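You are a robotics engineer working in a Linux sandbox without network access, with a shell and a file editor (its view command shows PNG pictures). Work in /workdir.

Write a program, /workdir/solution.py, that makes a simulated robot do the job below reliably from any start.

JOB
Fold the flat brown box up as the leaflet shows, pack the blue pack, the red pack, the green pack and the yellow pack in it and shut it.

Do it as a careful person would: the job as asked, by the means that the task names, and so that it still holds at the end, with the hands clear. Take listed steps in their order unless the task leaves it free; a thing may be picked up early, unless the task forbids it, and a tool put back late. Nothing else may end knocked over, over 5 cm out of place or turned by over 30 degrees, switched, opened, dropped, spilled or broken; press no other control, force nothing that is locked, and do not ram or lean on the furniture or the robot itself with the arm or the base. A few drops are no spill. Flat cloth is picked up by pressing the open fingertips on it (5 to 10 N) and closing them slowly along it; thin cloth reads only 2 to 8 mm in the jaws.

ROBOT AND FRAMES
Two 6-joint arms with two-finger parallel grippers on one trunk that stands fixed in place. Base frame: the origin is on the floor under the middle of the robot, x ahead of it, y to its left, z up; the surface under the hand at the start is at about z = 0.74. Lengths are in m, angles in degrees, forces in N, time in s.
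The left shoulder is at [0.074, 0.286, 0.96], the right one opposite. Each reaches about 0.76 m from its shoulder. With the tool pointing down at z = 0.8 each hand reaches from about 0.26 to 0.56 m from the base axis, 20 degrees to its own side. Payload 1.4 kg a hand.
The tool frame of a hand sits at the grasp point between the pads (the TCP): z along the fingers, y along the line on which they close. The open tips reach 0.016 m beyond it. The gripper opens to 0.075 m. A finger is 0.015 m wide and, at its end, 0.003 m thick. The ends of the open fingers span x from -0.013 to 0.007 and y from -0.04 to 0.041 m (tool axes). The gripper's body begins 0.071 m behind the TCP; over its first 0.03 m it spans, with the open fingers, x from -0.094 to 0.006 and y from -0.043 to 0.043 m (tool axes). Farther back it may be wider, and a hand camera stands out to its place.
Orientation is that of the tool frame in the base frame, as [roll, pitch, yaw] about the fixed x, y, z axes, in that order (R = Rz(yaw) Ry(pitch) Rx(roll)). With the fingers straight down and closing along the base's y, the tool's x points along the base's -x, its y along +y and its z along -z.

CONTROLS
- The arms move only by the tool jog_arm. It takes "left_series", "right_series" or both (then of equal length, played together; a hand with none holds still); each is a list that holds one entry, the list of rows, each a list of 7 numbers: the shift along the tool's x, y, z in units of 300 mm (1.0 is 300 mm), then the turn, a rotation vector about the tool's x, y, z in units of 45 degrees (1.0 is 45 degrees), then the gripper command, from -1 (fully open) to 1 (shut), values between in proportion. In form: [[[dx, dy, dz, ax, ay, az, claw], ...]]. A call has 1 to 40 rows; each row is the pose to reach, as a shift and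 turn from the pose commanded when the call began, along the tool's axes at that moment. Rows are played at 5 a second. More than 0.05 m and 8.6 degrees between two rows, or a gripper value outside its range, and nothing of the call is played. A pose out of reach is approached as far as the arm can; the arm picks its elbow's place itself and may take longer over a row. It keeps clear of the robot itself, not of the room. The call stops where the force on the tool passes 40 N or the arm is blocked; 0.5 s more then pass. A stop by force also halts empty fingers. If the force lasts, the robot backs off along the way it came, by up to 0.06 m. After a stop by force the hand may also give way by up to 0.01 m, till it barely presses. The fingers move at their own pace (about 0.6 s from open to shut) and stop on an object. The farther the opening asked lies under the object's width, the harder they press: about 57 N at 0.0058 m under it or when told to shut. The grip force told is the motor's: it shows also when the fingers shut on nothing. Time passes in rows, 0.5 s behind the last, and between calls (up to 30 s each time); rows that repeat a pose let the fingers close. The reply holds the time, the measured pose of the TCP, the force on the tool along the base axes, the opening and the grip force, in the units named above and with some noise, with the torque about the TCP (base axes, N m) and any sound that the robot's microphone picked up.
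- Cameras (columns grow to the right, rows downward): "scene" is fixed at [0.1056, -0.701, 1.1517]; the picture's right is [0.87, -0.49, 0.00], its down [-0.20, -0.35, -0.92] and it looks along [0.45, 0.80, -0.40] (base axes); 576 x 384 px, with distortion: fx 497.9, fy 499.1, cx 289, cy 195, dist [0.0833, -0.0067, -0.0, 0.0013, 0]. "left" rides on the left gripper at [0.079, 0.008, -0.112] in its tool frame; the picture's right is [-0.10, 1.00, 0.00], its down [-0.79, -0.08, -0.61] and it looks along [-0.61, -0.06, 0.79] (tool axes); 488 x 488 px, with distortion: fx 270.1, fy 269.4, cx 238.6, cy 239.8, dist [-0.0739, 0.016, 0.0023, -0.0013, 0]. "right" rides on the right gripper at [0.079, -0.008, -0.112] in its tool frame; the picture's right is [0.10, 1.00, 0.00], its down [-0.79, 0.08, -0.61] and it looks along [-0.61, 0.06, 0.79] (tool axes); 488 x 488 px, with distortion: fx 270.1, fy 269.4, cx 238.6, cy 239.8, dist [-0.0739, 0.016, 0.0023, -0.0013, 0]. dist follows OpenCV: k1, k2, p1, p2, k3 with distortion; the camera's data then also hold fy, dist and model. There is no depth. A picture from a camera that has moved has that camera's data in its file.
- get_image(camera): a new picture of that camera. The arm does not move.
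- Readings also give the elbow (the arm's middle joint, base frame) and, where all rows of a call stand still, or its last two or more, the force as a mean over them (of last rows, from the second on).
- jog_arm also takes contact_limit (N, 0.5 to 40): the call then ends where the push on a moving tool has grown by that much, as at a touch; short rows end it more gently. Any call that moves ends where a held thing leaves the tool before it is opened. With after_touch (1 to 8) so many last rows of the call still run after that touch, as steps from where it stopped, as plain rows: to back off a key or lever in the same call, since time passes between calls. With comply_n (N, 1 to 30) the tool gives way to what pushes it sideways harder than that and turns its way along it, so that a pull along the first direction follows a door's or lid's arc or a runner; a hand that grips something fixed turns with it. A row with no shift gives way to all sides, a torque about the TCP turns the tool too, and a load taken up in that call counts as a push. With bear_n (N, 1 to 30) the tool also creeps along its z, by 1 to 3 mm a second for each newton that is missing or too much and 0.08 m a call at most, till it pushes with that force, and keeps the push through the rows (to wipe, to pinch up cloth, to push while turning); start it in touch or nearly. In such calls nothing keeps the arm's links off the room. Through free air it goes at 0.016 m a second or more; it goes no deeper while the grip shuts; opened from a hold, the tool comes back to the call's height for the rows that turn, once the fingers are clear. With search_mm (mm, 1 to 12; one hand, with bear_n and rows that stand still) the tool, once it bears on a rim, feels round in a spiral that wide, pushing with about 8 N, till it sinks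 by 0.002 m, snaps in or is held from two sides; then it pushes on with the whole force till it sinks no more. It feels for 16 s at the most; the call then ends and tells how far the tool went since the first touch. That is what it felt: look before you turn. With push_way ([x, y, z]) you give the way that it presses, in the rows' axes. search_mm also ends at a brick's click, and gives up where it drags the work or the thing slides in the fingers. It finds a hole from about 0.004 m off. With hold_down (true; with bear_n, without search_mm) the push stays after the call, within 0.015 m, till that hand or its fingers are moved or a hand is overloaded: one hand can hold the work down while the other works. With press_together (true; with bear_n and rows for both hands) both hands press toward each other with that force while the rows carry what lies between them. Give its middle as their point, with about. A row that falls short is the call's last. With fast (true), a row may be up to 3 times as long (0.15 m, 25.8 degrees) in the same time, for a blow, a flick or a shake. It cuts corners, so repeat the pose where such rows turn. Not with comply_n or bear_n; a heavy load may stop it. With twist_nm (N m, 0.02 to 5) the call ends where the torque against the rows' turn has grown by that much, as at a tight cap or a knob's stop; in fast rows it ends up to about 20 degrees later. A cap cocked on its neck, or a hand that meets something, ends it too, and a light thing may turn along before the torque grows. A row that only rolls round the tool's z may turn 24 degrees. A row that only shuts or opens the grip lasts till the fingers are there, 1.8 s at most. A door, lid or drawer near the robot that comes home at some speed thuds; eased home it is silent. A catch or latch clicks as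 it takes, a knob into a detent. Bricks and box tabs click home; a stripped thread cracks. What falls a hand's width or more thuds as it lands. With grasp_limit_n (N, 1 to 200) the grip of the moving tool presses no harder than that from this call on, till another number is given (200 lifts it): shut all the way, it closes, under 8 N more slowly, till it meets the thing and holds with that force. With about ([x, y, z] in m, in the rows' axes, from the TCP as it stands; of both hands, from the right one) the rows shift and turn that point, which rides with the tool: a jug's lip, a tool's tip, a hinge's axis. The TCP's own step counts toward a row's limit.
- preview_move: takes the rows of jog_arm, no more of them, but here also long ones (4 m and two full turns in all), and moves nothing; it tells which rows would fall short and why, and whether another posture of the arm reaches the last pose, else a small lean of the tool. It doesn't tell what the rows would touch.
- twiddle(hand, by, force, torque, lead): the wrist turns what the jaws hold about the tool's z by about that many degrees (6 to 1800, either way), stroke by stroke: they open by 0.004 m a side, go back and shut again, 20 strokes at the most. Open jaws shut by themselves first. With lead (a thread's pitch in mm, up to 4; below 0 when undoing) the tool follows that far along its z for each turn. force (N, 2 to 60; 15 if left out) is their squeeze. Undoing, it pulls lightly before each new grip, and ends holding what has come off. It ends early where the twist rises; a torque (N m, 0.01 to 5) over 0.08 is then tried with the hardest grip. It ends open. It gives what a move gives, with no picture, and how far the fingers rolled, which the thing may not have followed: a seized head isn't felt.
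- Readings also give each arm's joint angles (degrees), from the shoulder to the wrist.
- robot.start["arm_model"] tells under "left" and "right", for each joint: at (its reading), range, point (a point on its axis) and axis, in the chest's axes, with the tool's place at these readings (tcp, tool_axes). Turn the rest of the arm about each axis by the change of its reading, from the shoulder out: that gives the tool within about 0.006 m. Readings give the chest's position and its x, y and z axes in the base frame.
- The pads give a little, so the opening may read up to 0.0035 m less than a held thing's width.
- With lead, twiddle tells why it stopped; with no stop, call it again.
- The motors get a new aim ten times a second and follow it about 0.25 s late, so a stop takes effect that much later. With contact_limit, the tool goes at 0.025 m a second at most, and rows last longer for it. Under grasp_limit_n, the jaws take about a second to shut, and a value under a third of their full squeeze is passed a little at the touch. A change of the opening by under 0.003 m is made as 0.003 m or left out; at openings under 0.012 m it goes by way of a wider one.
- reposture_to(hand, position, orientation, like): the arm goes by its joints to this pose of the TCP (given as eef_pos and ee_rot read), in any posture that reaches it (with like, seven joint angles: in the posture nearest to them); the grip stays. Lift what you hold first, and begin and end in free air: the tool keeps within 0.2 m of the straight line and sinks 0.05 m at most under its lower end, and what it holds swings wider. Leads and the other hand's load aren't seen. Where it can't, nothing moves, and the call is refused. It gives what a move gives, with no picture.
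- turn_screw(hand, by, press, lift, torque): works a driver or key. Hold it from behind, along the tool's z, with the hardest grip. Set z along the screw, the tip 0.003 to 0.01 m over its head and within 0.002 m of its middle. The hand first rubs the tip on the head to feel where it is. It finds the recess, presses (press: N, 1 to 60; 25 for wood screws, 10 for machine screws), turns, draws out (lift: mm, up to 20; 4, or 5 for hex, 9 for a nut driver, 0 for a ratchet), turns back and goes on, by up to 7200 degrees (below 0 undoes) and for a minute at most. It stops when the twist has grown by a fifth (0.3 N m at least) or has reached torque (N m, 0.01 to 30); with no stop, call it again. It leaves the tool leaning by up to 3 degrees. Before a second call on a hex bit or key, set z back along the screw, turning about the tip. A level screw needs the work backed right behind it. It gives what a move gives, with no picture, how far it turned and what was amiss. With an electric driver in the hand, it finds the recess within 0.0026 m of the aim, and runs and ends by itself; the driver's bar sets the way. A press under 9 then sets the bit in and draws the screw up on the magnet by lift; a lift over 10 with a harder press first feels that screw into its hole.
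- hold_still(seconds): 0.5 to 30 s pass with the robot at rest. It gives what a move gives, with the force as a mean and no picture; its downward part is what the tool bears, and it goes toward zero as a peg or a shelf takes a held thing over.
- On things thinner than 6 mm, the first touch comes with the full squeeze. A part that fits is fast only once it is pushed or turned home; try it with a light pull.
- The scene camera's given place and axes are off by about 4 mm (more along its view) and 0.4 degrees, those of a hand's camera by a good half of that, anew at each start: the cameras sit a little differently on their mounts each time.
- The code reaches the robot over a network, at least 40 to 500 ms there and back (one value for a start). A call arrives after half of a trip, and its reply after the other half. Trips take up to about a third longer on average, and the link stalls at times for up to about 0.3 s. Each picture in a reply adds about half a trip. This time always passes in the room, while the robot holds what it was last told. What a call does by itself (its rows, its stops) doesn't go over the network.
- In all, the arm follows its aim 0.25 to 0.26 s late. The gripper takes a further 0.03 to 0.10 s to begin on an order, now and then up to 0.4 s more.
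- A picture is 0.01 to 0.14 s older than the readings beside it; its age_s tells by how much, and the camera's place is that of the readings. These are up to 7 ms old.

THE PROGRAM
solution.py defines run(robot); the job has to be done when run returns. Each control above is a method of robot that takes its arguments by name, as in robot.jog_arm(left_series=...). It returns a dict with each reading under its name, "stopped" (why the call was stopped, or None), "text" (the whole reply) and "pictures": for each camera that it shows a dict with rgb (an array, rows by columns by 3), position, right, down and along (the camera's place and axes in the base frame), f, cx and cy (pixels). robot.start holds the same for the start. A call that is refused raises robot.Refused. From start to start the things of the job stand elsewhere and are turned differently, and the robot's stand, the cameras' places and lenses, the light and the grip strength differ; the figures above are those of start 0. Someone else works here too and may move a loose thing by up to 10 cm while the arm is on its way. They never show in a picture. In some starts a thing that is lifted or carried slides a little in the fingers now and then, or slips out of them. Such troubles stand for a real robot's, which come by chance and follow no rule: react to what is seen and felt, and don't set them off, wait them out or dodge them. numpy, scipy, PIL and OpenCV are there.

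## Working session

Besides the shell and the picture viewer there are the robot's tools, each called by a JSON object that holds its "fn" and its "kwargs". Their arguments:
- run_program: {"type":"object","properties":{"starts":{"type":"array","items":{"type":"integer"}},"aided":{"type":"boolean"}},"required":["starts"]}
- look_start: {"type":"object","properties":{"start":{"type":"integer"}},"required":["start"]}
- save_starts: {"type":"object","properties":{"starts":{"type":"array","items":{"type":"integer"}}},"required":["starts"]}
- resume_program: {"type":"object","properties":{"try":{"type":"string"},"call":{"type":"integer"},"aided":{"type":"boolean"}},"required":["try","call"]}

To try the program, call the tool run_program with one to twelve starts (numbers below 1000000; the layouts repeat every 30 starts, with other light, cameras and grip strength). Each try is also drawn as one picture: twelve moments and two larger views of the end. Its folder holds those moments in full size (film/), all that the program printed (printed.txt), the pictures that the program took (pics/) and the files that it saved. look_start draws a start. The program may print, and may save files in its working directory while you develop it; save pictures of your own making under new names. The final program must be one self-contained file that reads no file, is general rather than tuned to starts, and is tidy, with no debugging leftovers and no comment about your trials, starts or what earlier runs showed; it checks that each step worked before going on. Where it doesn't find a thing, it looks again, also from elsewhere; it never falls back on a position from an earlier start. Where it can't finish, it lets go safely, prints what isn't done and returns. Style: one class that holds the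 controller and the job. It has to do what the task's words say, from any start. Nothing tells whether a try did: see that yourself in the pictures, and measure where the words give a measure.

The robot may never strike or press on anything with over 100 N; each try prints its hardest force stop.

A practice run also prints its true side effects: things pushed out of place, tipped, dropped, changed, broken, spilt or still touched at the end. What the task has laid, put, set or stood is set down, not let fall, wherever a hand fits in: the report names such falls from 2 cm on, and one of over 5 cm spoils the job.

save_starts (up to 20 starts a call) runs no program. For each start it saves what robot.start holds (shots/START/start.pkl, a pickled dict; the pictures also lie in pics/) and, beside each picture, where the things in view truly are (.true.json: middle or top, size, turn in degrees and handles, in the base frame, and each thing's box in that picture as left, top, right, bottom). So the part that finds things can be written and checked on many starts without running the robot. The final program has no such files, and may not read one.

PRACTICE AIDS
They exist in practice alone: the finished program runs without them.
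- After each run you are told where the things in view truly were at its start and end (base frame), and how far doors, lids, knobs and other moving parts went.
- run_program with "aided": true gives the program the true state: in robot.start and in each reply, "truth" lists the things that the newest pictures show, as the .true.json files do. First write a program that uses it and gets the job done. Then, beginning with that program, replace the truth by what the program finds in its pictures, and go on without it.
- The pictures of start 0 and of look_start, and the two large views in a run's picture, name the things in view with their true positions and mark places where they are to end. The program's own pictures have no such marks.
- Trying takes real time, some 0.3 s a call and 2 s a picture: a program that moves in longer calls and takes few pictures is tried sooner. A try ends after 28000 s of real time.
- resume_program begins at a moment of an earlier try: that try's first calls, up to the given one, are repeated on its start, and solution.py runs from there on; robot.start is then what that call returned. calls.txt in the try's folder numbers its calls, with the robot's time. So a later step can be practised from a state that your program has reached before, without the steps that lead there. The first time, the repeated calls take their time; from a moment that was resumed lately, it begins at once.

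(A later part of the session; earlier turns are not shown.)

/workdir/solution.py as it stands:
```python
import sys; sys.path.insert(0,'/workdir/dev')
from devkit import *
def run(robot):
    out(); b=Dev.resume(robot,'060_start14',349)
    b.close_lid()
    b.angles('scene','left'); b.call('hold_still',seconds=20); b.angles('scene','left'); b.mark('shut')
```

```bash
cd /workdir && ls && ls dev && wc -l dev/core.py dev/devkit.py solution.py && sed -n 1,420p dev/core.py
```

```text
dev
o
pics
runs
shots
solution.py
start0
v
__pycache__
an1.py
an10.py
an2.py
an3.py
an4.py
an5.py
an6.py
an7.py
an8.py
an9.py
cal1.pkl
cal1.py
cal1b.pkl
cal2.py
cal3.py
core.py
core_037.py
core_041.py
devkit.py
flat.py
lib.py
lidx.py
mont.py
shape.py
t1.py
t2.py
tr.py
  977 dev/core.py
   72 dev/devkit.py
    6 solution.py
 1055 total
"""Fold a flat mailer box, put four packs in it and shut its lid."""
import re

import cv2
import numpy as np
from scipy.ndimage import map_coordinates
from scipy.spatial.transform import Rotation

HANDS = ('left', 'right')
TABLE = 0.74
CARD = 0.003
X, Y, Z = np.eye(3)

# The arm: its six moving joints, their stiffness (N m / rad), friction lag and play.
JOINTS = [0, 1, 3, 4, 5, 6]
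STIFFNESS = np.array([80, 80, 80, 10, 10, 10.])
LAG = np.radians([.3, 1.1, .95, .7, .72, .65])
PLAY = np.radians([.17, .07, .07, .06, .07, .09])
TIP = 0.016
WIDE = 0.075


def mirrored(half):
    return half + [(-x, y) for x, y in reversed(half)]


# The blank, in mm: x across it, y towards the lid, the origin under the floor's middle.
# name: (panel it hangs on, way it points from its crease, the crease's distance, outline)
PANELS = {
    'floor': (None, None, None, mirrored([(96.5, -74), (96.5, 74)])),
    'front wall': ('floor', -Y, 74, mirrored([(96.5, -119), (96.5, -74)])),
    'wall top': ('front wall', -Y, 119, mirrored([(96, -126), (96, -119)])),
    'inner wall': ('wall top', -Y, 126, mirrored([(90.6, -167.3), (93.5, -126)])),
    'back wall': ('floor', Y, 74, mirrored([(96.5, 74), (96.5, 119)])),
    'lid': ('back wall', Y, 119, mirrored([(92, 119), (92, 257)])),
    'lid flap': ('lid', Y, 257, mirrored([(87, 257), (75.7, 293.6)])),
}
for _side, _sign in (('left', -1), ('right', 1)):
    for _name, _parent, _way, _crease, _outline in (
            ('side', 'floor', _sign * X, 96.5,
             [(96.5, -70.7), (141.3, -70.7), (141.3, 70.7), (96.5, 70.7)]),
            ('front ear', _side + ' side', -Y, 70.7,
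             [(99.5, -70.7), (99.5, -128), (129.5, -128), (139.3, -108.3), (139.3, -70.7)]),
            ('back ear', _side + ' side', Y, 70.7,
             [(99.5, 70.7), (139.3, 70.7), (139.3, 103.4), (129.5, 123.3), (99.5, 123.3)]),
            ('lid wing', 'lid', _sign * X, 92,
             [(92, 125), (102, 129), (111, 137), (120, 149), (128.8, 166), (128.8, 236), (92, 250.5)])):
        PANELS[_side + ' ' + _name] = (
            _parent, _way, _crease, [(_sign * x, y) for x, y in _outline][::_sign])
TABS = [[(a, -170.3), (b, -170.3), (b, -167), (a, -167)] for a, b in ((37, 70), (-70, -37))]
FLAPS = list(PANELS)[1:]

# For flaps that are creased on the table: the crease's distance (mm), the flap's length (m), and
# places along the crease (mm).
CREASES = {'lid flap': (257, .0366, (0, -30, 30)), 'inner wall': (122.5, .045, (-22,)),
           'front wall': (74, .051, (-15,))}
for _side in HANDS:
    CREASES[_side + ' side'] = 96.5, .0448, (0, -25, 25, -50, 50)
    CREASES[_side + ' lid wing'] = 92, .0368, (200, 185, 215)

# An ear's sweeps: where one fingertip may stand and the path of the other (mm outwards and
# endwards on the floor, and the degrees by which the hand leans back so that its tip leads).
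FIRST_SWEEP = ((41, 108),), ((115, 115, 2), (97, 116, 8), (82, 114, 14), (69, 105, 14), (60, 90, 14))
SECOND_SWEEP = ((29, 62), (26, 74), (26, 86)), (
    (84, 112, 8), (66, 99, 12), (58, 82, 14), (59, 66, 14), (65, 53, 14), (73, 45, 14), (84, 41, 14))

# What is estimated from the pictures, as places in one vector.
MOUNT = {'scene': slice(0, 6), 'left': slice(6, 12), 'right': slice(12, 18)}
OFFSET = {'left': slice(18, 24), 'right': slice(24, 30)}
SHIFT = {'left': slice(30, 33), 'right': slice(33, 36)}
BOX = slice(36, 39)
FOLD = {name: 39 + i for i, name in enumerate(FLAPS)}
SIZE = 39 + len(FLAPS)


class Trouble(Exception):
    """A step can't be done as planned."""


def sin(degrees):
    return np.sin(np.radians(degrees))


def cos(degrees):
    return np.cos(np.radians(degrees))


def unit(v):
    return v / np.linalg.norm(v, axis=-1, keepdims=True)


def rotation(vector):
    return cv2.Rodrigues(np.asarray(vector, float))[0]


def turn(axis, degrees):
    return rotation(axis * np.radians(degrees))


def rotation_vector(matrix):
    return Rotation.from_matrix(matrix).as_rotvec()


def tool_axes(along, across):
    """The tool's axes for fingers that point along one way and close along another."""
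    z = unit(along)
    y = unit(across - z * (across @ z))
    return np.c_[np.cross(y, z), y, z]


def project(picture, eye, points):
    """Pixels at which a camera with the pose eye sees points."""
    seen = (points - eye[0]) @ eye[1]
    flat = np.clip(seen[..., :2] / np.maximum(seen[..., 2:], .005), -2, 2)
    x, y = flat[..., 0], flat[..., 1]
    k1, k2, p1, p2, _ = picture['dist']
    r2 = np.minimum(x * x + y * y, 3)
    gain = 1 + k1 * r2 + k2 * r2 * r2
    return np.stack([picture['f'] * (x * gain + 2 * p1 * x * y + p2 * (r2 + 2 * x * x)) + picture['cx'],
                     picture['fy'] * (y * gain + p1 * (r2 + 2 * y * y) + 2 * p2 * x * y) + picture['cy']], -1)


def sample(image, pixels, outside=0.):
    return map_coordinates(image, [pixels[..., 1], pixels[..., 0]], order=1, cval=outside)


def rim_points(outline, spacing=.005):
    """Points along an outline given in mm, with the outward normal at each."""
    corners = np.c_[np.array(outline) / 1000, np.full(len(outline), CARD / 2)]
    points, normals = [], []
    for a, b in zip(corners, np.roll(corners, -1, 0)):
        count = max(1, round(np.linalg.norm(b - a) / spacing))
        points += [a + (b - a) * (i + .5) / count for i in range(count)]
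        normals += [np.cross(unit(b - a), Z)] * count
    return np.array(points), np.array(normals)


RIMS = [(name, *rim_points(panel[3])) for name, panel in PANELS.items()]
RIMS += [('inner wall', *rim_points(tab)) for tab in TABS]


class BoxPacker:
    def __init__(self, robot):
        self.robot = robot
        self.reading = robot.start
        chest = np.array(robot.start['chest position'])
        self.arm, self.sent, self.aim, self.joints, self.lag = {}, {}, {}, {}, {}
        for hand in HANDS:
            model = robot.start['arm_model'][hand]
            axes = Rotation.from_matrix(np.array(model['tool_axes']).T).as_matrix()
            self.arm[hand] = dict(
                zero=np.radians(model['at'])[JOINTS], range=np.radians(model['range'])[JOINTS],
                points=np.array(model['point'])[JOINTS] + chest, axes=unit(np.array(model['axis'])[JOINTS]),
                tip=np.array(model['tcp']) + chest + TIP * axes[:, 2], tool=axes)
        self.state = np.zeros(SIZE)
        spread = np.zeros(BOX.start)
        spread[MOUNT['scene']] = [.004, .004, .007, .008, .008, .008]
        for hand in HANDS:
            spread[MOUNT[hand]] = [.0025] * 3 + [.005] * 3
            spread[OFFSET[hand]] = [.015, .02, .02, .045, .03, .03]
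            spread[SHIFT[hand]] = [.012, .006, .006]
            self.joints[hand] = self.read_joints(hand)
            self.lag[hand] = np.zeros(6)
            self.sent[hand] = self.joints[hand]
            self.aim[hand] = (WIDE, np.zeros(6))
        self.doubt = np.diag(spread ** 2)
        self.bent = set()

    def call(self, control, **arguments):
        reply = getattr(self.robot, control)(**arguments)
        if 'left_eef_pos' in reply:
            self.reading = reply
        return reply

    # ---------------------------------------------------------------- kinematics

    def chain(self, hand, joints):
        """Fingertip place, tool axes, Jacobian and joint places of the ideal arm."""
        arm = self.arm[hand]
        spin, move, points, axes = np.eye(3), np.zeros(3), [], []
        for point, axis, angle in zip(arm['points'], arm['axes'], joints - arm['zero']):
            points.append(spin @ point + move)
            axes.append(spin @ axis)
            spin = spin @ rotation(axis * angle)
            move = points[-1] - spin @ point
        tip, points, axes = spin @ arm['tip'] + move, np.array(points), np.array(axes)
        return tip, spin @ arm['tool'], np.r_[np.cross(axes, tip - points).T, axes.T], points

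    def solve(self, hand, tip, axes, joints):
        """Joint angles of the ideal arm for a pose, or None where it is out of reach."""
        weight = np.array([1, 1, 1, .2, .2, .2])
        for _ in range(25):
            place, tool, jacobian, _ = self.chain(hand, joints)
            error = np.r_[tip - place, rotation_vector(axes @ tool.T)] * weight
            if np.abs(error).max() < 2e-5:
                return joints
            jacobian = jacobian * weight[:, None]
            step = np.linalg.solve(jacobian.T @ jacobian + 1e-5 * np.eye(6), jacobian.T @ error)
            joints = joints + step * min(1, .5 / np.abs(step).max())
        return None

    def read_joints(self, hand):
        axes = Rotation.from_euler('xyz', self.reading[hand + '_ee_rot'], degrees=True).as_matrix()
        rough = np.radians(self.reading[hand + '_joint angles'])[JOINTS]
        fine = self.solve(hand, np.array(self.reading[hand + '_eef_pos']) + TIP * axes[:, 2], axes, rough)
        return rough if fine is None else fine

    def pose(self, hand, joints=None):
        """Where the fingertips truly are at these joint readings (the present ones if left out)."""
        if joints is None:
            joints = self.read_joints(hand) - PLAY * self.lag[hand] / LAG
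        tip, axes, _, _ = self.chain(hand, joints + self.state[OFFSET[hand]])
        return tip + self.state[SHIFT[hand]], axes

    def posture(self, hand, tip, axes, near=None, margin=0.):
        """Joint readings at which the fingertips truly take a pose, or None."""
        offset, limits = self.state[OFFSET[hand]], self.arm[hand]['range']
        if near is None:
            away = tip - .18 * axes[:, 2] - self.arm[hand]['points'][0]
            near = np.r_[-np.arctan2(away[1], away[0]), np.radians([40, 90, 45, 90, 0])]
            tool = self.chain(hand, near + offset)[1]
            left_over = rotation_vector(tool.T @ axes)
            near[5] = -2 * np.arctan2(*Rotation.from_rotvec(left_over).as_quat()[2:]) * (
                self.arm[hand]['axes'][5] @ -self.arm[hand]['tool'][:, 2])
        joints = self.solve(hand, tip - self.state[SHIFT[hand]], axes, near + offset)
        if joints is None:
            return None
        joints = (joints - offset + np.pi) % (2 * np.pi) - np.pi
        return joints if min(np.minimum(joints - limits[:, 0], limits[:, 1] - joints)) > margin else None

    def reach(self, hand, tip, axes, near=None):
        """Joint readings for a pose; at the end of its reach the hand leans out a little."""
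        away = unit((tip - self.arm[hand]['points'][0]) * [1, 1, 0])
        for lean in range(13):
            joints = self.posture(hand, tip, turn(np.cross(away, Z), lean) @ axes, near, .03 if lean < 12 else -.1)
            if joints is not None:
                return joints
        raise Trouble('the %s hand does not reach %s' % (hand, tip.round(3)))

    def opening(self, hand):
        return self.reading[hand + '_opening']

    def force(self, hand):
        return np.array(self.reading.get(hand + '_mean force', self.reading[hand + '_contact_force']))

    # ---------------------------------------------------------------- motion

    def plan(self, hand, ways, counts):
        """Joint readings, openings and loads along straight lines through waypoints.

        A waypoint is (tip, axes, opening, load); None keeps a part as it is. The load is the
        force that the hand is to exert, or that force with its torque about the fingertips.
        """
        joints, steps = self.joints[hand], []
        for (a, b), count in zip(zip(ways, ways[1:]), counts):
            swing = rotation_vector(a[1].T @ b[1])
            for part in np.arange(1, count + 1) / count:
                joints = self.reach(hand, a[0] + (b[0] - a[0]) * part, a[1] @ rotation(swing * part), joints)
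                steps.append((joints, b[2], a[3] + (b[3] - a[3]) * part))
        return steps

    def move(self, left=None, right=None, step=.02, degrees=5, hold=0, **options):
        ways = {}
        for hand, given in zip(HANDS, (left, right)):
            if given is not None:
                ways[hand] = [(*self.pose(hand, self.joints[hand]), *self.aim[hand])]
                for way in given if isinstance(given, list) else [given]:
                    way = [old if new is None else new for old, new in zip(ways[hand][-1], (*way, None, None, None))]
                    ways[hand].append((*way[:3], np.r_[way[3], 0, 0, 0][:6]))
        counts = np.ceil(np.max([[max(np.linalg.norm(b[0] - a[0]) / step, np.linalg.norm(b[3] - a[3]) / 4, .1,
                                      np.degrees(np.linalg.norm(rotation_vector(a[1].T @ b[1]))) / degrees)
                                  for a, b in zip(way, way[1:])] for way in ways.values()], 0)).astype(int)
        return self.play({hand: self.plan(hand, way, counts) for hand, way in ways.items()}, hold, **options)

    def play(self, steps, hold=0, carrying=False, **options):
        """Command the steps, each led by what friction and the load take away from it."""
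        orders = [{} for _ in range(len(next(iter(steps.values()))) + hold)]
        for hand, path in steps.items():
            limits = self.arm[hand]['range']
            for order, (joints, opening, load) in zip(orders, path + path[-1:] * hold):
                self.lag[hand] = np.clip(self.lag[hand] + 6 * (joints - self.joints[hand]), -LAG, LAG)
                self.joints[hand], self.aim[hand] = joints, (opening, load)
                lead = self.lag[hand] * (1 + PLAY / LAG) + self.chain(hand, joints)[2].T @ load / STIFFNESS
                order[hand] = np.clip(joints + lead, limits[:, 0] + .01, limits[:, 1] - .01), opening
        while orders:
            done, reply = self.send(orders, options)
            orders = orders[done:]
            if reply['stopped'] or 'out of reach' in reply['text']:
                for hand in steps:
                    self.sent[hand] = self.read_joints(hand)
                if carrying or 'left the tool' not in (reply['stopped'] or ''):
                    for hand in steps:
                        self.joints[hand], self.lag[hand] = self.sent[hand], np.zeros(6)
                        self.aim[hand] = self.aim[hand][0], np.zeros(6)
                    raise Trouble('a move was cut short: %s' % (reply['stopped'] or 'out of reach'))
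        for hand in steps:
            if not self.aim[hand][1].any():
                read = self.read_joints(hand)
                self.lag[hand] = np.clip(self.sent[hand] - read, -LAG, LAG)
                self.joints[hand] = read - PLAY * self.lag[hand] / LAG

    def send(self, orders, options):
        """Send as many of the orders as one call takes. Tells how many were played, with the reply."""
        origin = {hand: self.grasp_point(hand, self.sent[hand]) for hand in orders[0]}
        rows, ends = {hand: [] for hand in origin}, [0]
        for order in orders:
            size = 1e-6
            for hand, (joints, _) in order.items():
                a, b = self.grasp_point(hand, self.sent[hand]), self.grasp_point(hand, joints)
                size = max(size, np.linalg.norm(b[0] - a[0]) / .045,
                           np.linalg.norm(rotation_vector(a[1].T @ b[1])) / .138)
            parts = int(np.ceil(size / (2.5 if options.get('fast') else 1)))
            if ends[-1] + parts > 40:
                break
            ends.append(ends[-1] + parts)
            for hand, (joints, opening) in order.items():
                start, axes = origin[hand]
                for between in np.linspace(self.sent[hand], joints, parts + 1)[1:]:
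                    place, tool = self.grasp_point(hand, between)
                    rows[hand].append(np.r_[(place - start) @ axes / .3, rotation_vector(axes.T @ tool) / (np.pi / 4),
                                            np.clip(1 - 2 * opening / WIDE, -1, 1)].tolist())
                self.sent[hand] = joints
        reply = self.call('jog_arm', **{hand + '_series': [rows[hand]] for hand in rows}, **options)
        row = re.search(r'in row (\d+)', reply['stopped'] or '')
        return max(1, np.searchsorted(ends, int(row[1])) - 1) if row else len(ends) - 1, reply

    def grasp_point(self, hand, joints):
        tip, axes, _, _ = self.chain(hand, joints)
        return tip - TIP * axes[:, 2], axes

    def swing(self, hand, tip, axes, opening=None, hold=0):
        """Go to a pose through free air, by the joints."""
        goal, start = self.reach(hand, tip, axes), self.joints[hand]
        count = int(np.abs((goal - start) * [1.5, 1.5, 1.5, 1, 1, .5]).max() / .12) + 1
        opening = self.aim[hand][0] if opening is None else opening
        parts = np.arange(1, count + 1) / count
        self.play({hand: [(start + (goal - start) * part, opening, np.zeros(6)) for part in parts]},
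                  hold, fast=True)

    def withdraw(self, hand):
        """Let go of whatever the hand holds or presses on, and lift it clear."""
        tip = self.pose(hand, self.joints[hand])[0]
        if tip[2] < TABLE + .07:
            loose = min(self.opening(hand) + .015, WIDE)
            self.move(**{hand: [(tip + Z * .006, None, loose, np.zeros(3)), (None,), (None,),
                                (tip * [1, 1, 0] + Z * (TABLE + .08),), (None, None, WIDE)]}, hold=2)

    def attempt(self, action, hand, *arguments):
        """Do an action; where it is cut short, get the hand clear. Tells whether it ran to its end."""
        try:
            action(hand, *arguments)
            return True
        except Trouble as trouble:
            self.note(trouble, 'trouble')
            self.withdraw(hand)
            return False

    # ---------------------------------------------------------------- the box as a model

    def frames(self, state=None):
        """For each panel, the turn and shift that take it from the flat blank to where it is."""
        state = self.state if state is None else state
        x, y, yaw = state[BOX]
        frames = {'floor': (rotation(Z * yaw), np.array([x, y, TABLE]))}
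        for name in FLAPS:
            parent, way, crease, _ = PANELS[name]
            pivot = way * crease / 1000 + Z * CARD / 2
            fold = rotation(np.cross(way, Z) * state[FOLD[name]])
            spin, move = frames[parent]
            frames[name] = (spin @ fold, spin @ (pivot - fold @ pivot) + move)
        return frames

    def at(self, x, y, z=0., panel='floor'):
        """The place of a point given in mm on a panel of the flat blank."""
        spin, move = self.frames()[panel]
        return spin @ np.array([x, y, z]) / 1000 + move

    def way(self, direction):
        return rotation(Z * self.state[BOX][2]) @ direction

    def fold(self, name):
        """A flap's angle in degrees; the inner wall's takes in the narrow wall top's."""
        return np.degrees(self.state[FOLD[name]] + (self.state[FOLD['wall top']] if name == 'inner wall' else 0))

    # ---------------------------------------------------------------- seeing

    def view(self, camera, picture=None):
        """Take a picture and sort its pixels into card, dark things and the rest."""
        view = dict(picture or self.call('get_image', camera=camera)['pictures'][camera], camera=camera)
        if camera != 'scene':
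            view['joints'] = self.read_joints(camera)
            view['play'] = PLAY * self.lag[camera] / LAG
        raw = view['rgb'].astype('f4')
        smooth = cv2.GaussianBlur(raw, (0, 0), 1)
        warmth = (smooth[..., 0] - smooth[..., 2]) / (smooth[..., 0] + smooth[..., 2] + 10)
        bright = smooth.max(2)
        grey = (np.ptp(smooth, axis=2) < .2 * bright) & (bright > np.percentile(bright, 55))
        balance = np.median(smooth[grey], 0) if grey.sum() > 500 else np.ones(3)
        view['colour'] = smooth * (balance.mean() / balance).astype('f4')
        red, green, blue = view['colour'].transpose(2, 0, 1)
        warmth = (red - blue) / (red + blue + 15)
        hue = (red - green) / np.maximum(red - blue, 1)
        card = (warmth > .11) & (warmth < .55) & (hue > .25) & (hue < .75)
        level = np.percentile(red[card], 70) if card.sum() > 200 else 150
        dark = ((bright < .36 * level) & (warmth < .2)).astype('u1')
        dark = cv2.morphologyEx(dark, cv2.MORPH_OPEN, np.ones((5, 5), 'u1'))
        card &= dark == 0
        ratio = np.median(raw[card, 2] / np.maximum(raw[card, 0], 1)) if card.any() else .6
        view['bright'] = cv2.GaussianBlur(raw.mean(2), (0, 0), .7)
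        view['card'], view['dark'] = card.astype('f4'), cv2.dilate(dark, np.ones((5, 5), 'u1')).astype('f4')
        view['greyness'] = cv2.GaussianBlur(raw[..., 2] - ratio * raw[..., 0], (0, 0), .7) / (level * (1 - ratio))
        return view

    def eye(self, view, state=None):
        """The true place and axes of the camera that took a picture."""
        state = self.state if state is None else state
        camera, place = view['camera'], np.array(view['position'])
        axes = Rotation.from_matrix(np.c_[view['right'], view['down'], view['along']]).as_matrix()
        if camera != 'scene':
            read = self.chain(camera, view['joints'])
```

```bash
cd /workdir && sed -n 420,720p dev/core.py
```

```text
            read = self.chain(camera, view['joints'])
            true = self.chain(camera, view['joints'] - view['play'] + state[OFFSET[camera]])
            spin = true[1] @ read[1].T
            place, axes = true[0] + spin @ (place - read[0]) + state[SHIFT[camera]], spin @ axes
        mount = state[MOUNT[camera]]
        return place + axes @ mount[:3], axes @ rotation(mount[3:])

    def outline(self, view, eye, frames):
        """The box's shape in a picture, as a mask."""
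        mask = np.zeros(view['card'].shape, 'u1')
        for name, points, _ in RIMS:
            spin, move = frames[name]
            for side in (-CARD / 2, CARD / 2):
                pixels = project(view, eye, (points + Z * side) @ spin.T + move)
                cv2.fillPoly(mask, [np.round(pixels * 8).astype('i4')], 1, shift=3)
        return mask

    def edges(self, view, eye, state):
        """Points of the box's outline in a picture.

        Gives their pixels, the outward normal at each, and how far each moves along it
        for a shift and turn of the camera and for a change of the box's own state.
        """
        frames = self.frames(state)
        names = np.concatenate([[name] * len(points) for name, points, _ in RIMS])
        points = np.vstack([points @ frames[name][0].T + frames[name][1] for name, points, _ in RIMS])
        outward = np.vstack([normals @ frames[name][0].T for name, _, normals in RIMS])
        up = np.vstack([np.tile(frames[name][0][:, 2], (len(normals), 1)) for name, _, normals in RIMS])
        pixels = project(view, eye, points)
        slope = np.stack([project(view, eye, points + axis * 1e-4) - pixels for axis in (X, Y, Z)], -1) * 1e4
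        along = np.einsum('nij,nj->ni', slope, np.cross(up, outward))
        normal = unit(along[:, ::-1] * [1, -1] + 1e-9)
        gradient = np.einsum('ni,nij->nj', normal, slope)
        sign = np.sign((gradient * outward).sum(1))[:, None]
        normal, gradient = normal * sign, gradient * sign
        points = points + up * np.sign((gradient * up).sum(1))[:, None] * CARD / 2
        pixels = project(view, eye, points)
        mask = self.outline(view, eye, frames)
        keep = (points - eye[0]) @ eye[1][:, 2] > .04
        for reach in (2.5, 5):
            keep &= sample(mask, pixels + normal * reach, 1) == 0
        names, points, pixels, normal, gradient = (a[keep] for a in (names, points, pixels, normal, gradient))
        own = np.zeros((len(points), SIZE))
        own[:, BOX] = np.c_[gradient[:, :2], np.cross(points - frames['floor'][1], gradient)[:, 2]]
        for name in FLAPS:
            moved, flap = names == name, name
            while flap != 'floor':
                parent, way, crease, _ = PANELS[flap]
                spin, move = frames[flap]
                pivot = spin @ (way * crease / 1000 + Z * CARD / 2) + move
                own[moved, FOLD[flap]] = np.cross(points[moved] - pivot, gradient[moved]) @ spin @ np.cross(way, Z)
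                flap = parent
        return pixels, normal, -np.c_[gradient, np.cross(points - eye[0], gradient)], own

    def twists(self, view):
        """How the camera of a picture shifts and turns with each part of the state."""
        place, axes = self.eye(view)
        twists = np.zeros((6, SIZE))
        for part in (MOUNT, OFFSET, SHIFT):
            for i in range(SIZE)[part.get(view['camera'], slice(0))]:
                other = self.eye(view, self.state + np.eye(SIZE)[i] * 1e-5)
                twists[:, i] = np.r_[other[0] - place, rotation_vector(other[1] @ axes.T)] * 1e5
        return twists

    def seek_edge(self, view, pixels, normal, reach):
        """How far along their normals the card's edge lies from these pixels, and where it was found."""
        offsets = np.arange(-reach - 1, reach + 1.1, .5)
        line = pixels[:, None] + offsets[:, None] * normal[:, None]
        level = sample(view['greyness'], line, np.nan)
        rise = np.nan_to_num(level[:, 2:] - level[:, :-2])
        line, offsets = line[:, 1:-1], offsets[1:-1]
        valid = sample(view['card'], line - 3 * normal[:, None]) * (1 - sample(view['dark'], line, 1))
        score = rise * valid / (1 + (offsets / reach) ** 2)
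        rows, best = np.arange(len(pixels)), score[:, 1:-1].argmax(1) + 1
        a, b, c = (rise[rows, best + i] for i in (-1, 0, 1))
        miss = offsets[best] + np.clip(.25 * (a - c) / np.minimum(a - 2 * b + c, -1e-6), -.5, .5)
        return miss, score[rows, best] > .05

    def fit(self, views, known, start):
        """Refine the state by the box's outline in pictures.

        The state's covariance is given, and each picture's camera is allowed a small error of its
        own. Gives the share of the outline that agrees in each, the new state and its covariance.
        """
        size = SIZE + 6 * len(views)
        doubt = np.diag(np.r_[np.zeros(SIZE), np.tile([.0007] * 3 + [.003] * 3, len(views))] ** 2)
        doubt[:SIZE, :SIZE] = known
        prior = np.pad(self.state, (0, size - SIZE))
        state = np.pad(start, (0, size - SIZE))
        twists = [np.c_[self.twists(view), np.eye(6, size - SIZE, 6 * i)] for i, view in enumerate(views)]
        for wide in (30, 20, 13, 8, 5, 3, 3):
            parts = []
            for i, view in enumerate(views):
                reach = max(3, wide * .4) if view['camera'] == 'scene' else wide
                (place, axes), own_error = self.eye(view, state), state[SIZE + 6 * i:]
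                pixels, normal, by_camera, own = self.edges(
                    view, (place + own_error[:3], rotation(own_error[3:6]) @ axes), state)
                noise = np.hypot(.7, .0007 * np.linalg.norm(by_camera[:, :3], axis=1)) * max(1, reach / 5)
                parts.append((by_camera @ twists[i] + np.pad(own, ((0, 0), (0, size - SIZE))),
                              *self.seek_edge(view, pixels, normal, reach), noise,
                              np.full(len(own), .4 + reach / 5), sample(view['dark'], pixels, 1) < .5,
                              np.full(len(own), i)))
            slopes, miss, found, noise, slack, visible, source = map(np.concatenate, zip(*parts))
            step = np.zeros(size)
            for _ in range(4):
                weighted = slopes.T * found / noise ** 2 / (1 + ((miss - slopes @ step) / slack) ** 2)
                after = np.linalg.solve(np.eye(size) + doubt @ weighted @ slopes, doubt)
                step = prior - state + after @ weighted @ (miss + slopes @ (state - prior))
            state = state + step
        agreed = found & (np.abs(miss - slopes @ step) < 1.3)
        shares = [agreed[source == i].sum() / max(visible[source == i].sum(), 40) for i in range(len(views))]
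        return shares, state[:SIZE], (after + after.T)[:SIZE, :SIZE] / 2

    def overlap(self, view, state):
        """How well the box's shape covers the card in a picture."""
        mask = self.outline(view, self.eye(view, state), self.frames(state))
        return (mask * (view['card'] - .5) * (1 - view['dark'])).sum()

    def flutes(self, view, state, name):
        """How plainly the dashes of the card's flutes show where a flap's upward cut edges would be."""
        spin, move = self.frames(state)[name]
        eye = self.eye(view, state)
        points, normals = rim_points(PANELS[name][3], .001)
        points, normals = points @ spin.T + move, normals @ spin.T
        pixels = project(view, eye, points)
        level = np.log(sample(view['bright'], pixels, np.nan) + 10)
        change = np.abs(level - np.roll(level, 2))
        facing = (normals[:, 2] > .3) & ((unit(eye[0] - points) * normals).sum(1) > .15)
        return np.minimum(np.nan_to_num(change[facing]), .25).sum() / max(facing.sum(), 30)

    def measure(self, views, names=(), learn=False, span=(-10, 125)):
        """Find the box and the angles of the named flaps anew. Tells whether the pictures agree.

        With learn, they also correct what is known of the cameras and the arms.
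        """
        spread = np.zeros(SIZE)
        spread[BOX] = .01, .01, .08
        for name in FLAPS:
            spread[FOLD[name]] = np.radians(10 if name in names and 'ear' not in name else 3 if name in self.bent else 0)
        known, before = np.diag(spread ** 2), self.state.copy()
        if learn:
            known[:BOX.start, :BOX.start] = self.doubt
        found = before
        for _ in range(2):
            for name in names:
                angles = np.radians(np.arange(*span, 2.5 if 'ear' in name else 5))
                trials = np.tile(found, (len(angles), 1))
                trials[:, FOLD[name]] = angles
                found = max(trials, key=lambda trial: sum(
                    self.flutes(view, trial, name) if 'ear' in name else self.overlap(view, trial)
                    for view in views))
                self.state[FOLD[name]] = found[FOLD[name]]
            shares, found, after = self.fit(views, known, found)
        self.note(shares, 'shares')
        good = np.median([share for share, view in zip(shares, views) if view['camera'] != 'scene']) > .5
        self.state = found if good else before
        if good and learn:
            self.doubt = after[:BOX.start, :BOX.start]
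        return good

    def search(self, views, radius, turns):
        """Look for the box within a radius of where it was, by its shape as cast on the table."""
        cell, half = .005, 90
        ticks = np.arange(-half - int(radius / cell), half + int(radius / cell) + 1) * cell
        centre = self.at(0, 0)
        ground = centre + np.stack([*np.meshgrid(ticks, ticks), np.zeros((len(ticks),) * 2)], -1)
        sights = []
        for view in views:
            eye = self.eye(view)
            seen = sample((view['card'] - .5) * (1 - view['dark']), project(view, eye, ground))
            sights.append((eye[0], (seen * ((ground - eye[0]) @ eye[1][:, 2] > .05)).astype('f4')))
        found = []
        for angle in turns:
            trial = self.state.copy()
            trial[BOX][2] += np.radians(angle)
            frames, score = self.frames(trial), 0
            for place, seen in sights:
                shape = np.zeros((2 * half + 1,) * 2, 'f4')
                for name, points, _ in RIMS:
                    rays = points @ frames[name][0].T + frames[name][1] - place
                    cast = place + rays * (TABLE + CARD - place[2]) / np.minimum(rays[:, 2:], -.02) - centre
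                    cv2.fillPoly(shape, [np.round(cast[:, :2] / cell + half).astype('i4')], 1)
                score = score + cv2.matchTemplate(seen, shape, cv2.TM_CCORR)
            _, best, _, corner = cv2.minMaxLoc(score)
            trial[BOX][:2] += (np.array(corner) - int(radius / cell)) * cell
            found.append((best, trial))
        self.state = max(found, key=lambda entry: entry[0])[1]

    def sight_fingertips(self, hand, views):
        """Correct a hand camera's mount by where the open fingertips show in its pictures."""
        def expected(state):
            tip, axes = self.pose(hand, views[0]['joints'] - views[0]['play'])
            tips = tip + np.array([[.006, -.0396, 0], [.006, .0396, 0]]) @ axes.T
            return project(views[0], self.eye(views[0], state), tips)

        grid, seen = np.mgrid[-24:24:.25, -24:24:.25][::-1].transpose(1, 2, 0), []
        for view in views:
            image, tips = cv2.GaussianBlur(view['rgb'].astype('f4').max(2), (0, 0), .6), []
            for guess in expected(self.state):
                patch = sample(image, guess + grid)
                light, dark = np.median(patch[:30]), np.percentile(patch[-20:], 10)
                parts = cv2.connectedComponents((patch < (light + dark) / 2).astype('u1'))[1]
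                finger = parts == np.bincount(parts[-1], minlength=2)[1:].argmax() + 1
                top = finger.any(1).argmax()
                if top > 0 and light > 2 * dark:
                    tips.append(guess + [grid[top:top + 12][finger[top:top + 12], 0].mean(), grid[top, 0, 1]])
            if len(tips) == 2:
                seen.append(tips)
        if len(seen) > 2:
            slopes = np.zeros((4, BOX.start))
            for i in range(SIZE)[MOUNT[hand]]:
                slopes[:, i] = (expected(self.state + np.eye(SIZE)[i] * 1e-5) - expected(self.state)).ravel() * 1e5
            gain = self.doubt @ slopes.T @ np.linalg.inv(slopes @ self.doubt @ slopes.T + .5 * np.eye(4))
            self.state[:BOX.start] += gain @ (np.median(seen, 0) - expected(self.state)).ravel()
            self.doubt -= gain @ slopes @ self.doubt

    def look(self, hand, target, distance=.26, rolls=(0, 40, -40, 80, -80), tilts=(0, 12, 24, 36)):
        """Bring a hand's camera over a point and take a picture."""
        away = unit((target - self.arm[hand]['points'][0]) * [1, 1, 0])
        for tilt in tilts:
            for roll in rolls:
                axes = turn(np.cross(away, Z), tilt) @ turn(Z, roll) @ tool_axes(-Z, np.cross(Z, away))
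                tip = target - axes @ (distance * np.array([-.36, 0, .93]) + [.079, 0, -.128])
                if tip[0] > .29 and self.posture(hand, tip, axes, margin=.06) is not None:
                    self.swing(hand, tip, axes, WIDE, hold=2)
                    return self.view(hand)
        raise Trouble('the %s hand cannot look at %s' % (hand, target.round(3)))

    def park(self, hand):
        side = 1 if hand == 'left' else -1
        self.swing(hand, np.array([.33, .4 * side, .94]), tool_axes(-Z + .2 * X, Y), WIDE)

    def survey(self, hand, names=(), here=True):
        """Measure the box from where the hand stands; failing that, from above and further off."""
        if here and self.measure([self.view(hand), self.view('scene')], names):
            return
        views = []
        for spot, radius, angle in (((0, 30), .03, 12), ((0, -40), .12, 30), ((0, 100), .15, 60)):
            views.append(self.look(hand, self.at(*spot), .3))
            both = views + [self.view('scene')]
            self.search(both, radius, range(-angle, angle + 1, 3))
            if self.measure(both, names):
                return
        raise Trouble('the box is not to be seen')

    def calibrate(self, hand):
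        """Learn how far an arm's readings and its camera are off, by the box seen from several sides."""
        views = [self.look(hand, self.at(*spot), distance, (roll, roll * .6, 0)) for spot, distance, roll in (
            ((0, -40), .3, 0), ((50, -70), .21, -70), ((-50, 50), .21, 70), ((0, 90), .26, 0))]
        self.sight_fingertips(hand, views)
        views.append(self.view('scene'))
        for radius, angle in ((.02, 6), (.15, 45), (.25, 180)):
            self.search(views, radius, range(-angle, angle + 1, 3))
            if self.measure(views, learn=True):
                return
        raise Trouble('the box is not to be seen')

    # ---------------------------------------------------------------- creasing a flap that lies flat

    def straddle(self, site, inside, tilt, width=WIDE, lift=0., opening=None, press=0., share=1., pull=0.):
        """A waypoint for a hand that stands across a crease.

        Its inner fingertip is on the panel, inside from the crease, and bears the press (with
        share 1; both tips alike with 0). The outer tip is width away, raised by the tilt.
        """
        crease, outward, flip, lean = site
        across = cos(tilt) * outward + sin(tilt) * Z
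        axes = turn(across, lean) @ tool_axes(sin(tilt) * outward - cos(tilt) * Z, flip * across)
        inner = crease - inside * outward + Z * (CARD + lift + .005 * abs(sin(lean)))
        force = press * (.06 * X - Z) - pull * outward
        return (inner + across * width / 2, axes, width if opening is None else opening,
                np.r_[force, np.cross(-across * width / 2 * share, force)])

    def site(self, hand, name):
        """Where and how a hand can stand across a flap's crease, and how far it can tilt there."""
        way, (crease, _, places) = PANELS[name][1], CREASES[name]
        along = Y if way[0] else PANELS[self.far + ' side'][1]
        for tilt in (36, 30, 24):
            for lean in (0, 10, -10, 20, -20):
                for place in places:
                    for flip in (1, -1):
                        spot = way * crease + along * place
                        site = self.at(*spot), self.way(way), flip, lean
                        ways = [self.straddle(site, .02, -3, lift=.06), self.straddle(site, .02, tilt)]
                        if all(self.posture(hand, *way[:2], margin=.12) is not None for way in ways):
                            return site, tilt
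        raise Trouble('the %s hand does not reach the %s' % (hand, name))

    def land(self, hand, site, inside, height, press):
        """Set the open hand down across a crease; gives the waypoints that end the way."""
        first = min(inside, .03)
        self.move(**{hand: [self.straddle(site, first, -3, lift=lift) for lift in (height, height - .005, .022)] + [
            self.straddle(site, inside, -3, lift=lift) for lift in (.014, .01)]}, step=.012)
        return [self.straddle(site, inside, -3, lift=lift) for lift in (.006, .004, .002, 0)] + [
            self.straddle(site, inside, -3, press=press, share=0)]

    def pinch(self, hand, name, furthest=180, squeeze=16, press=29, pull=3):
        """Press the fingers on a flap's edge and on the panel inside it, and tilt the edge up."""
        site, most = self.site(hand, name)
        inside = .068 - CREASES[name][1] * cos(self.fold(name))
        least = (inside + CARD) * sin(furthest) / sin(furthest - most)
```

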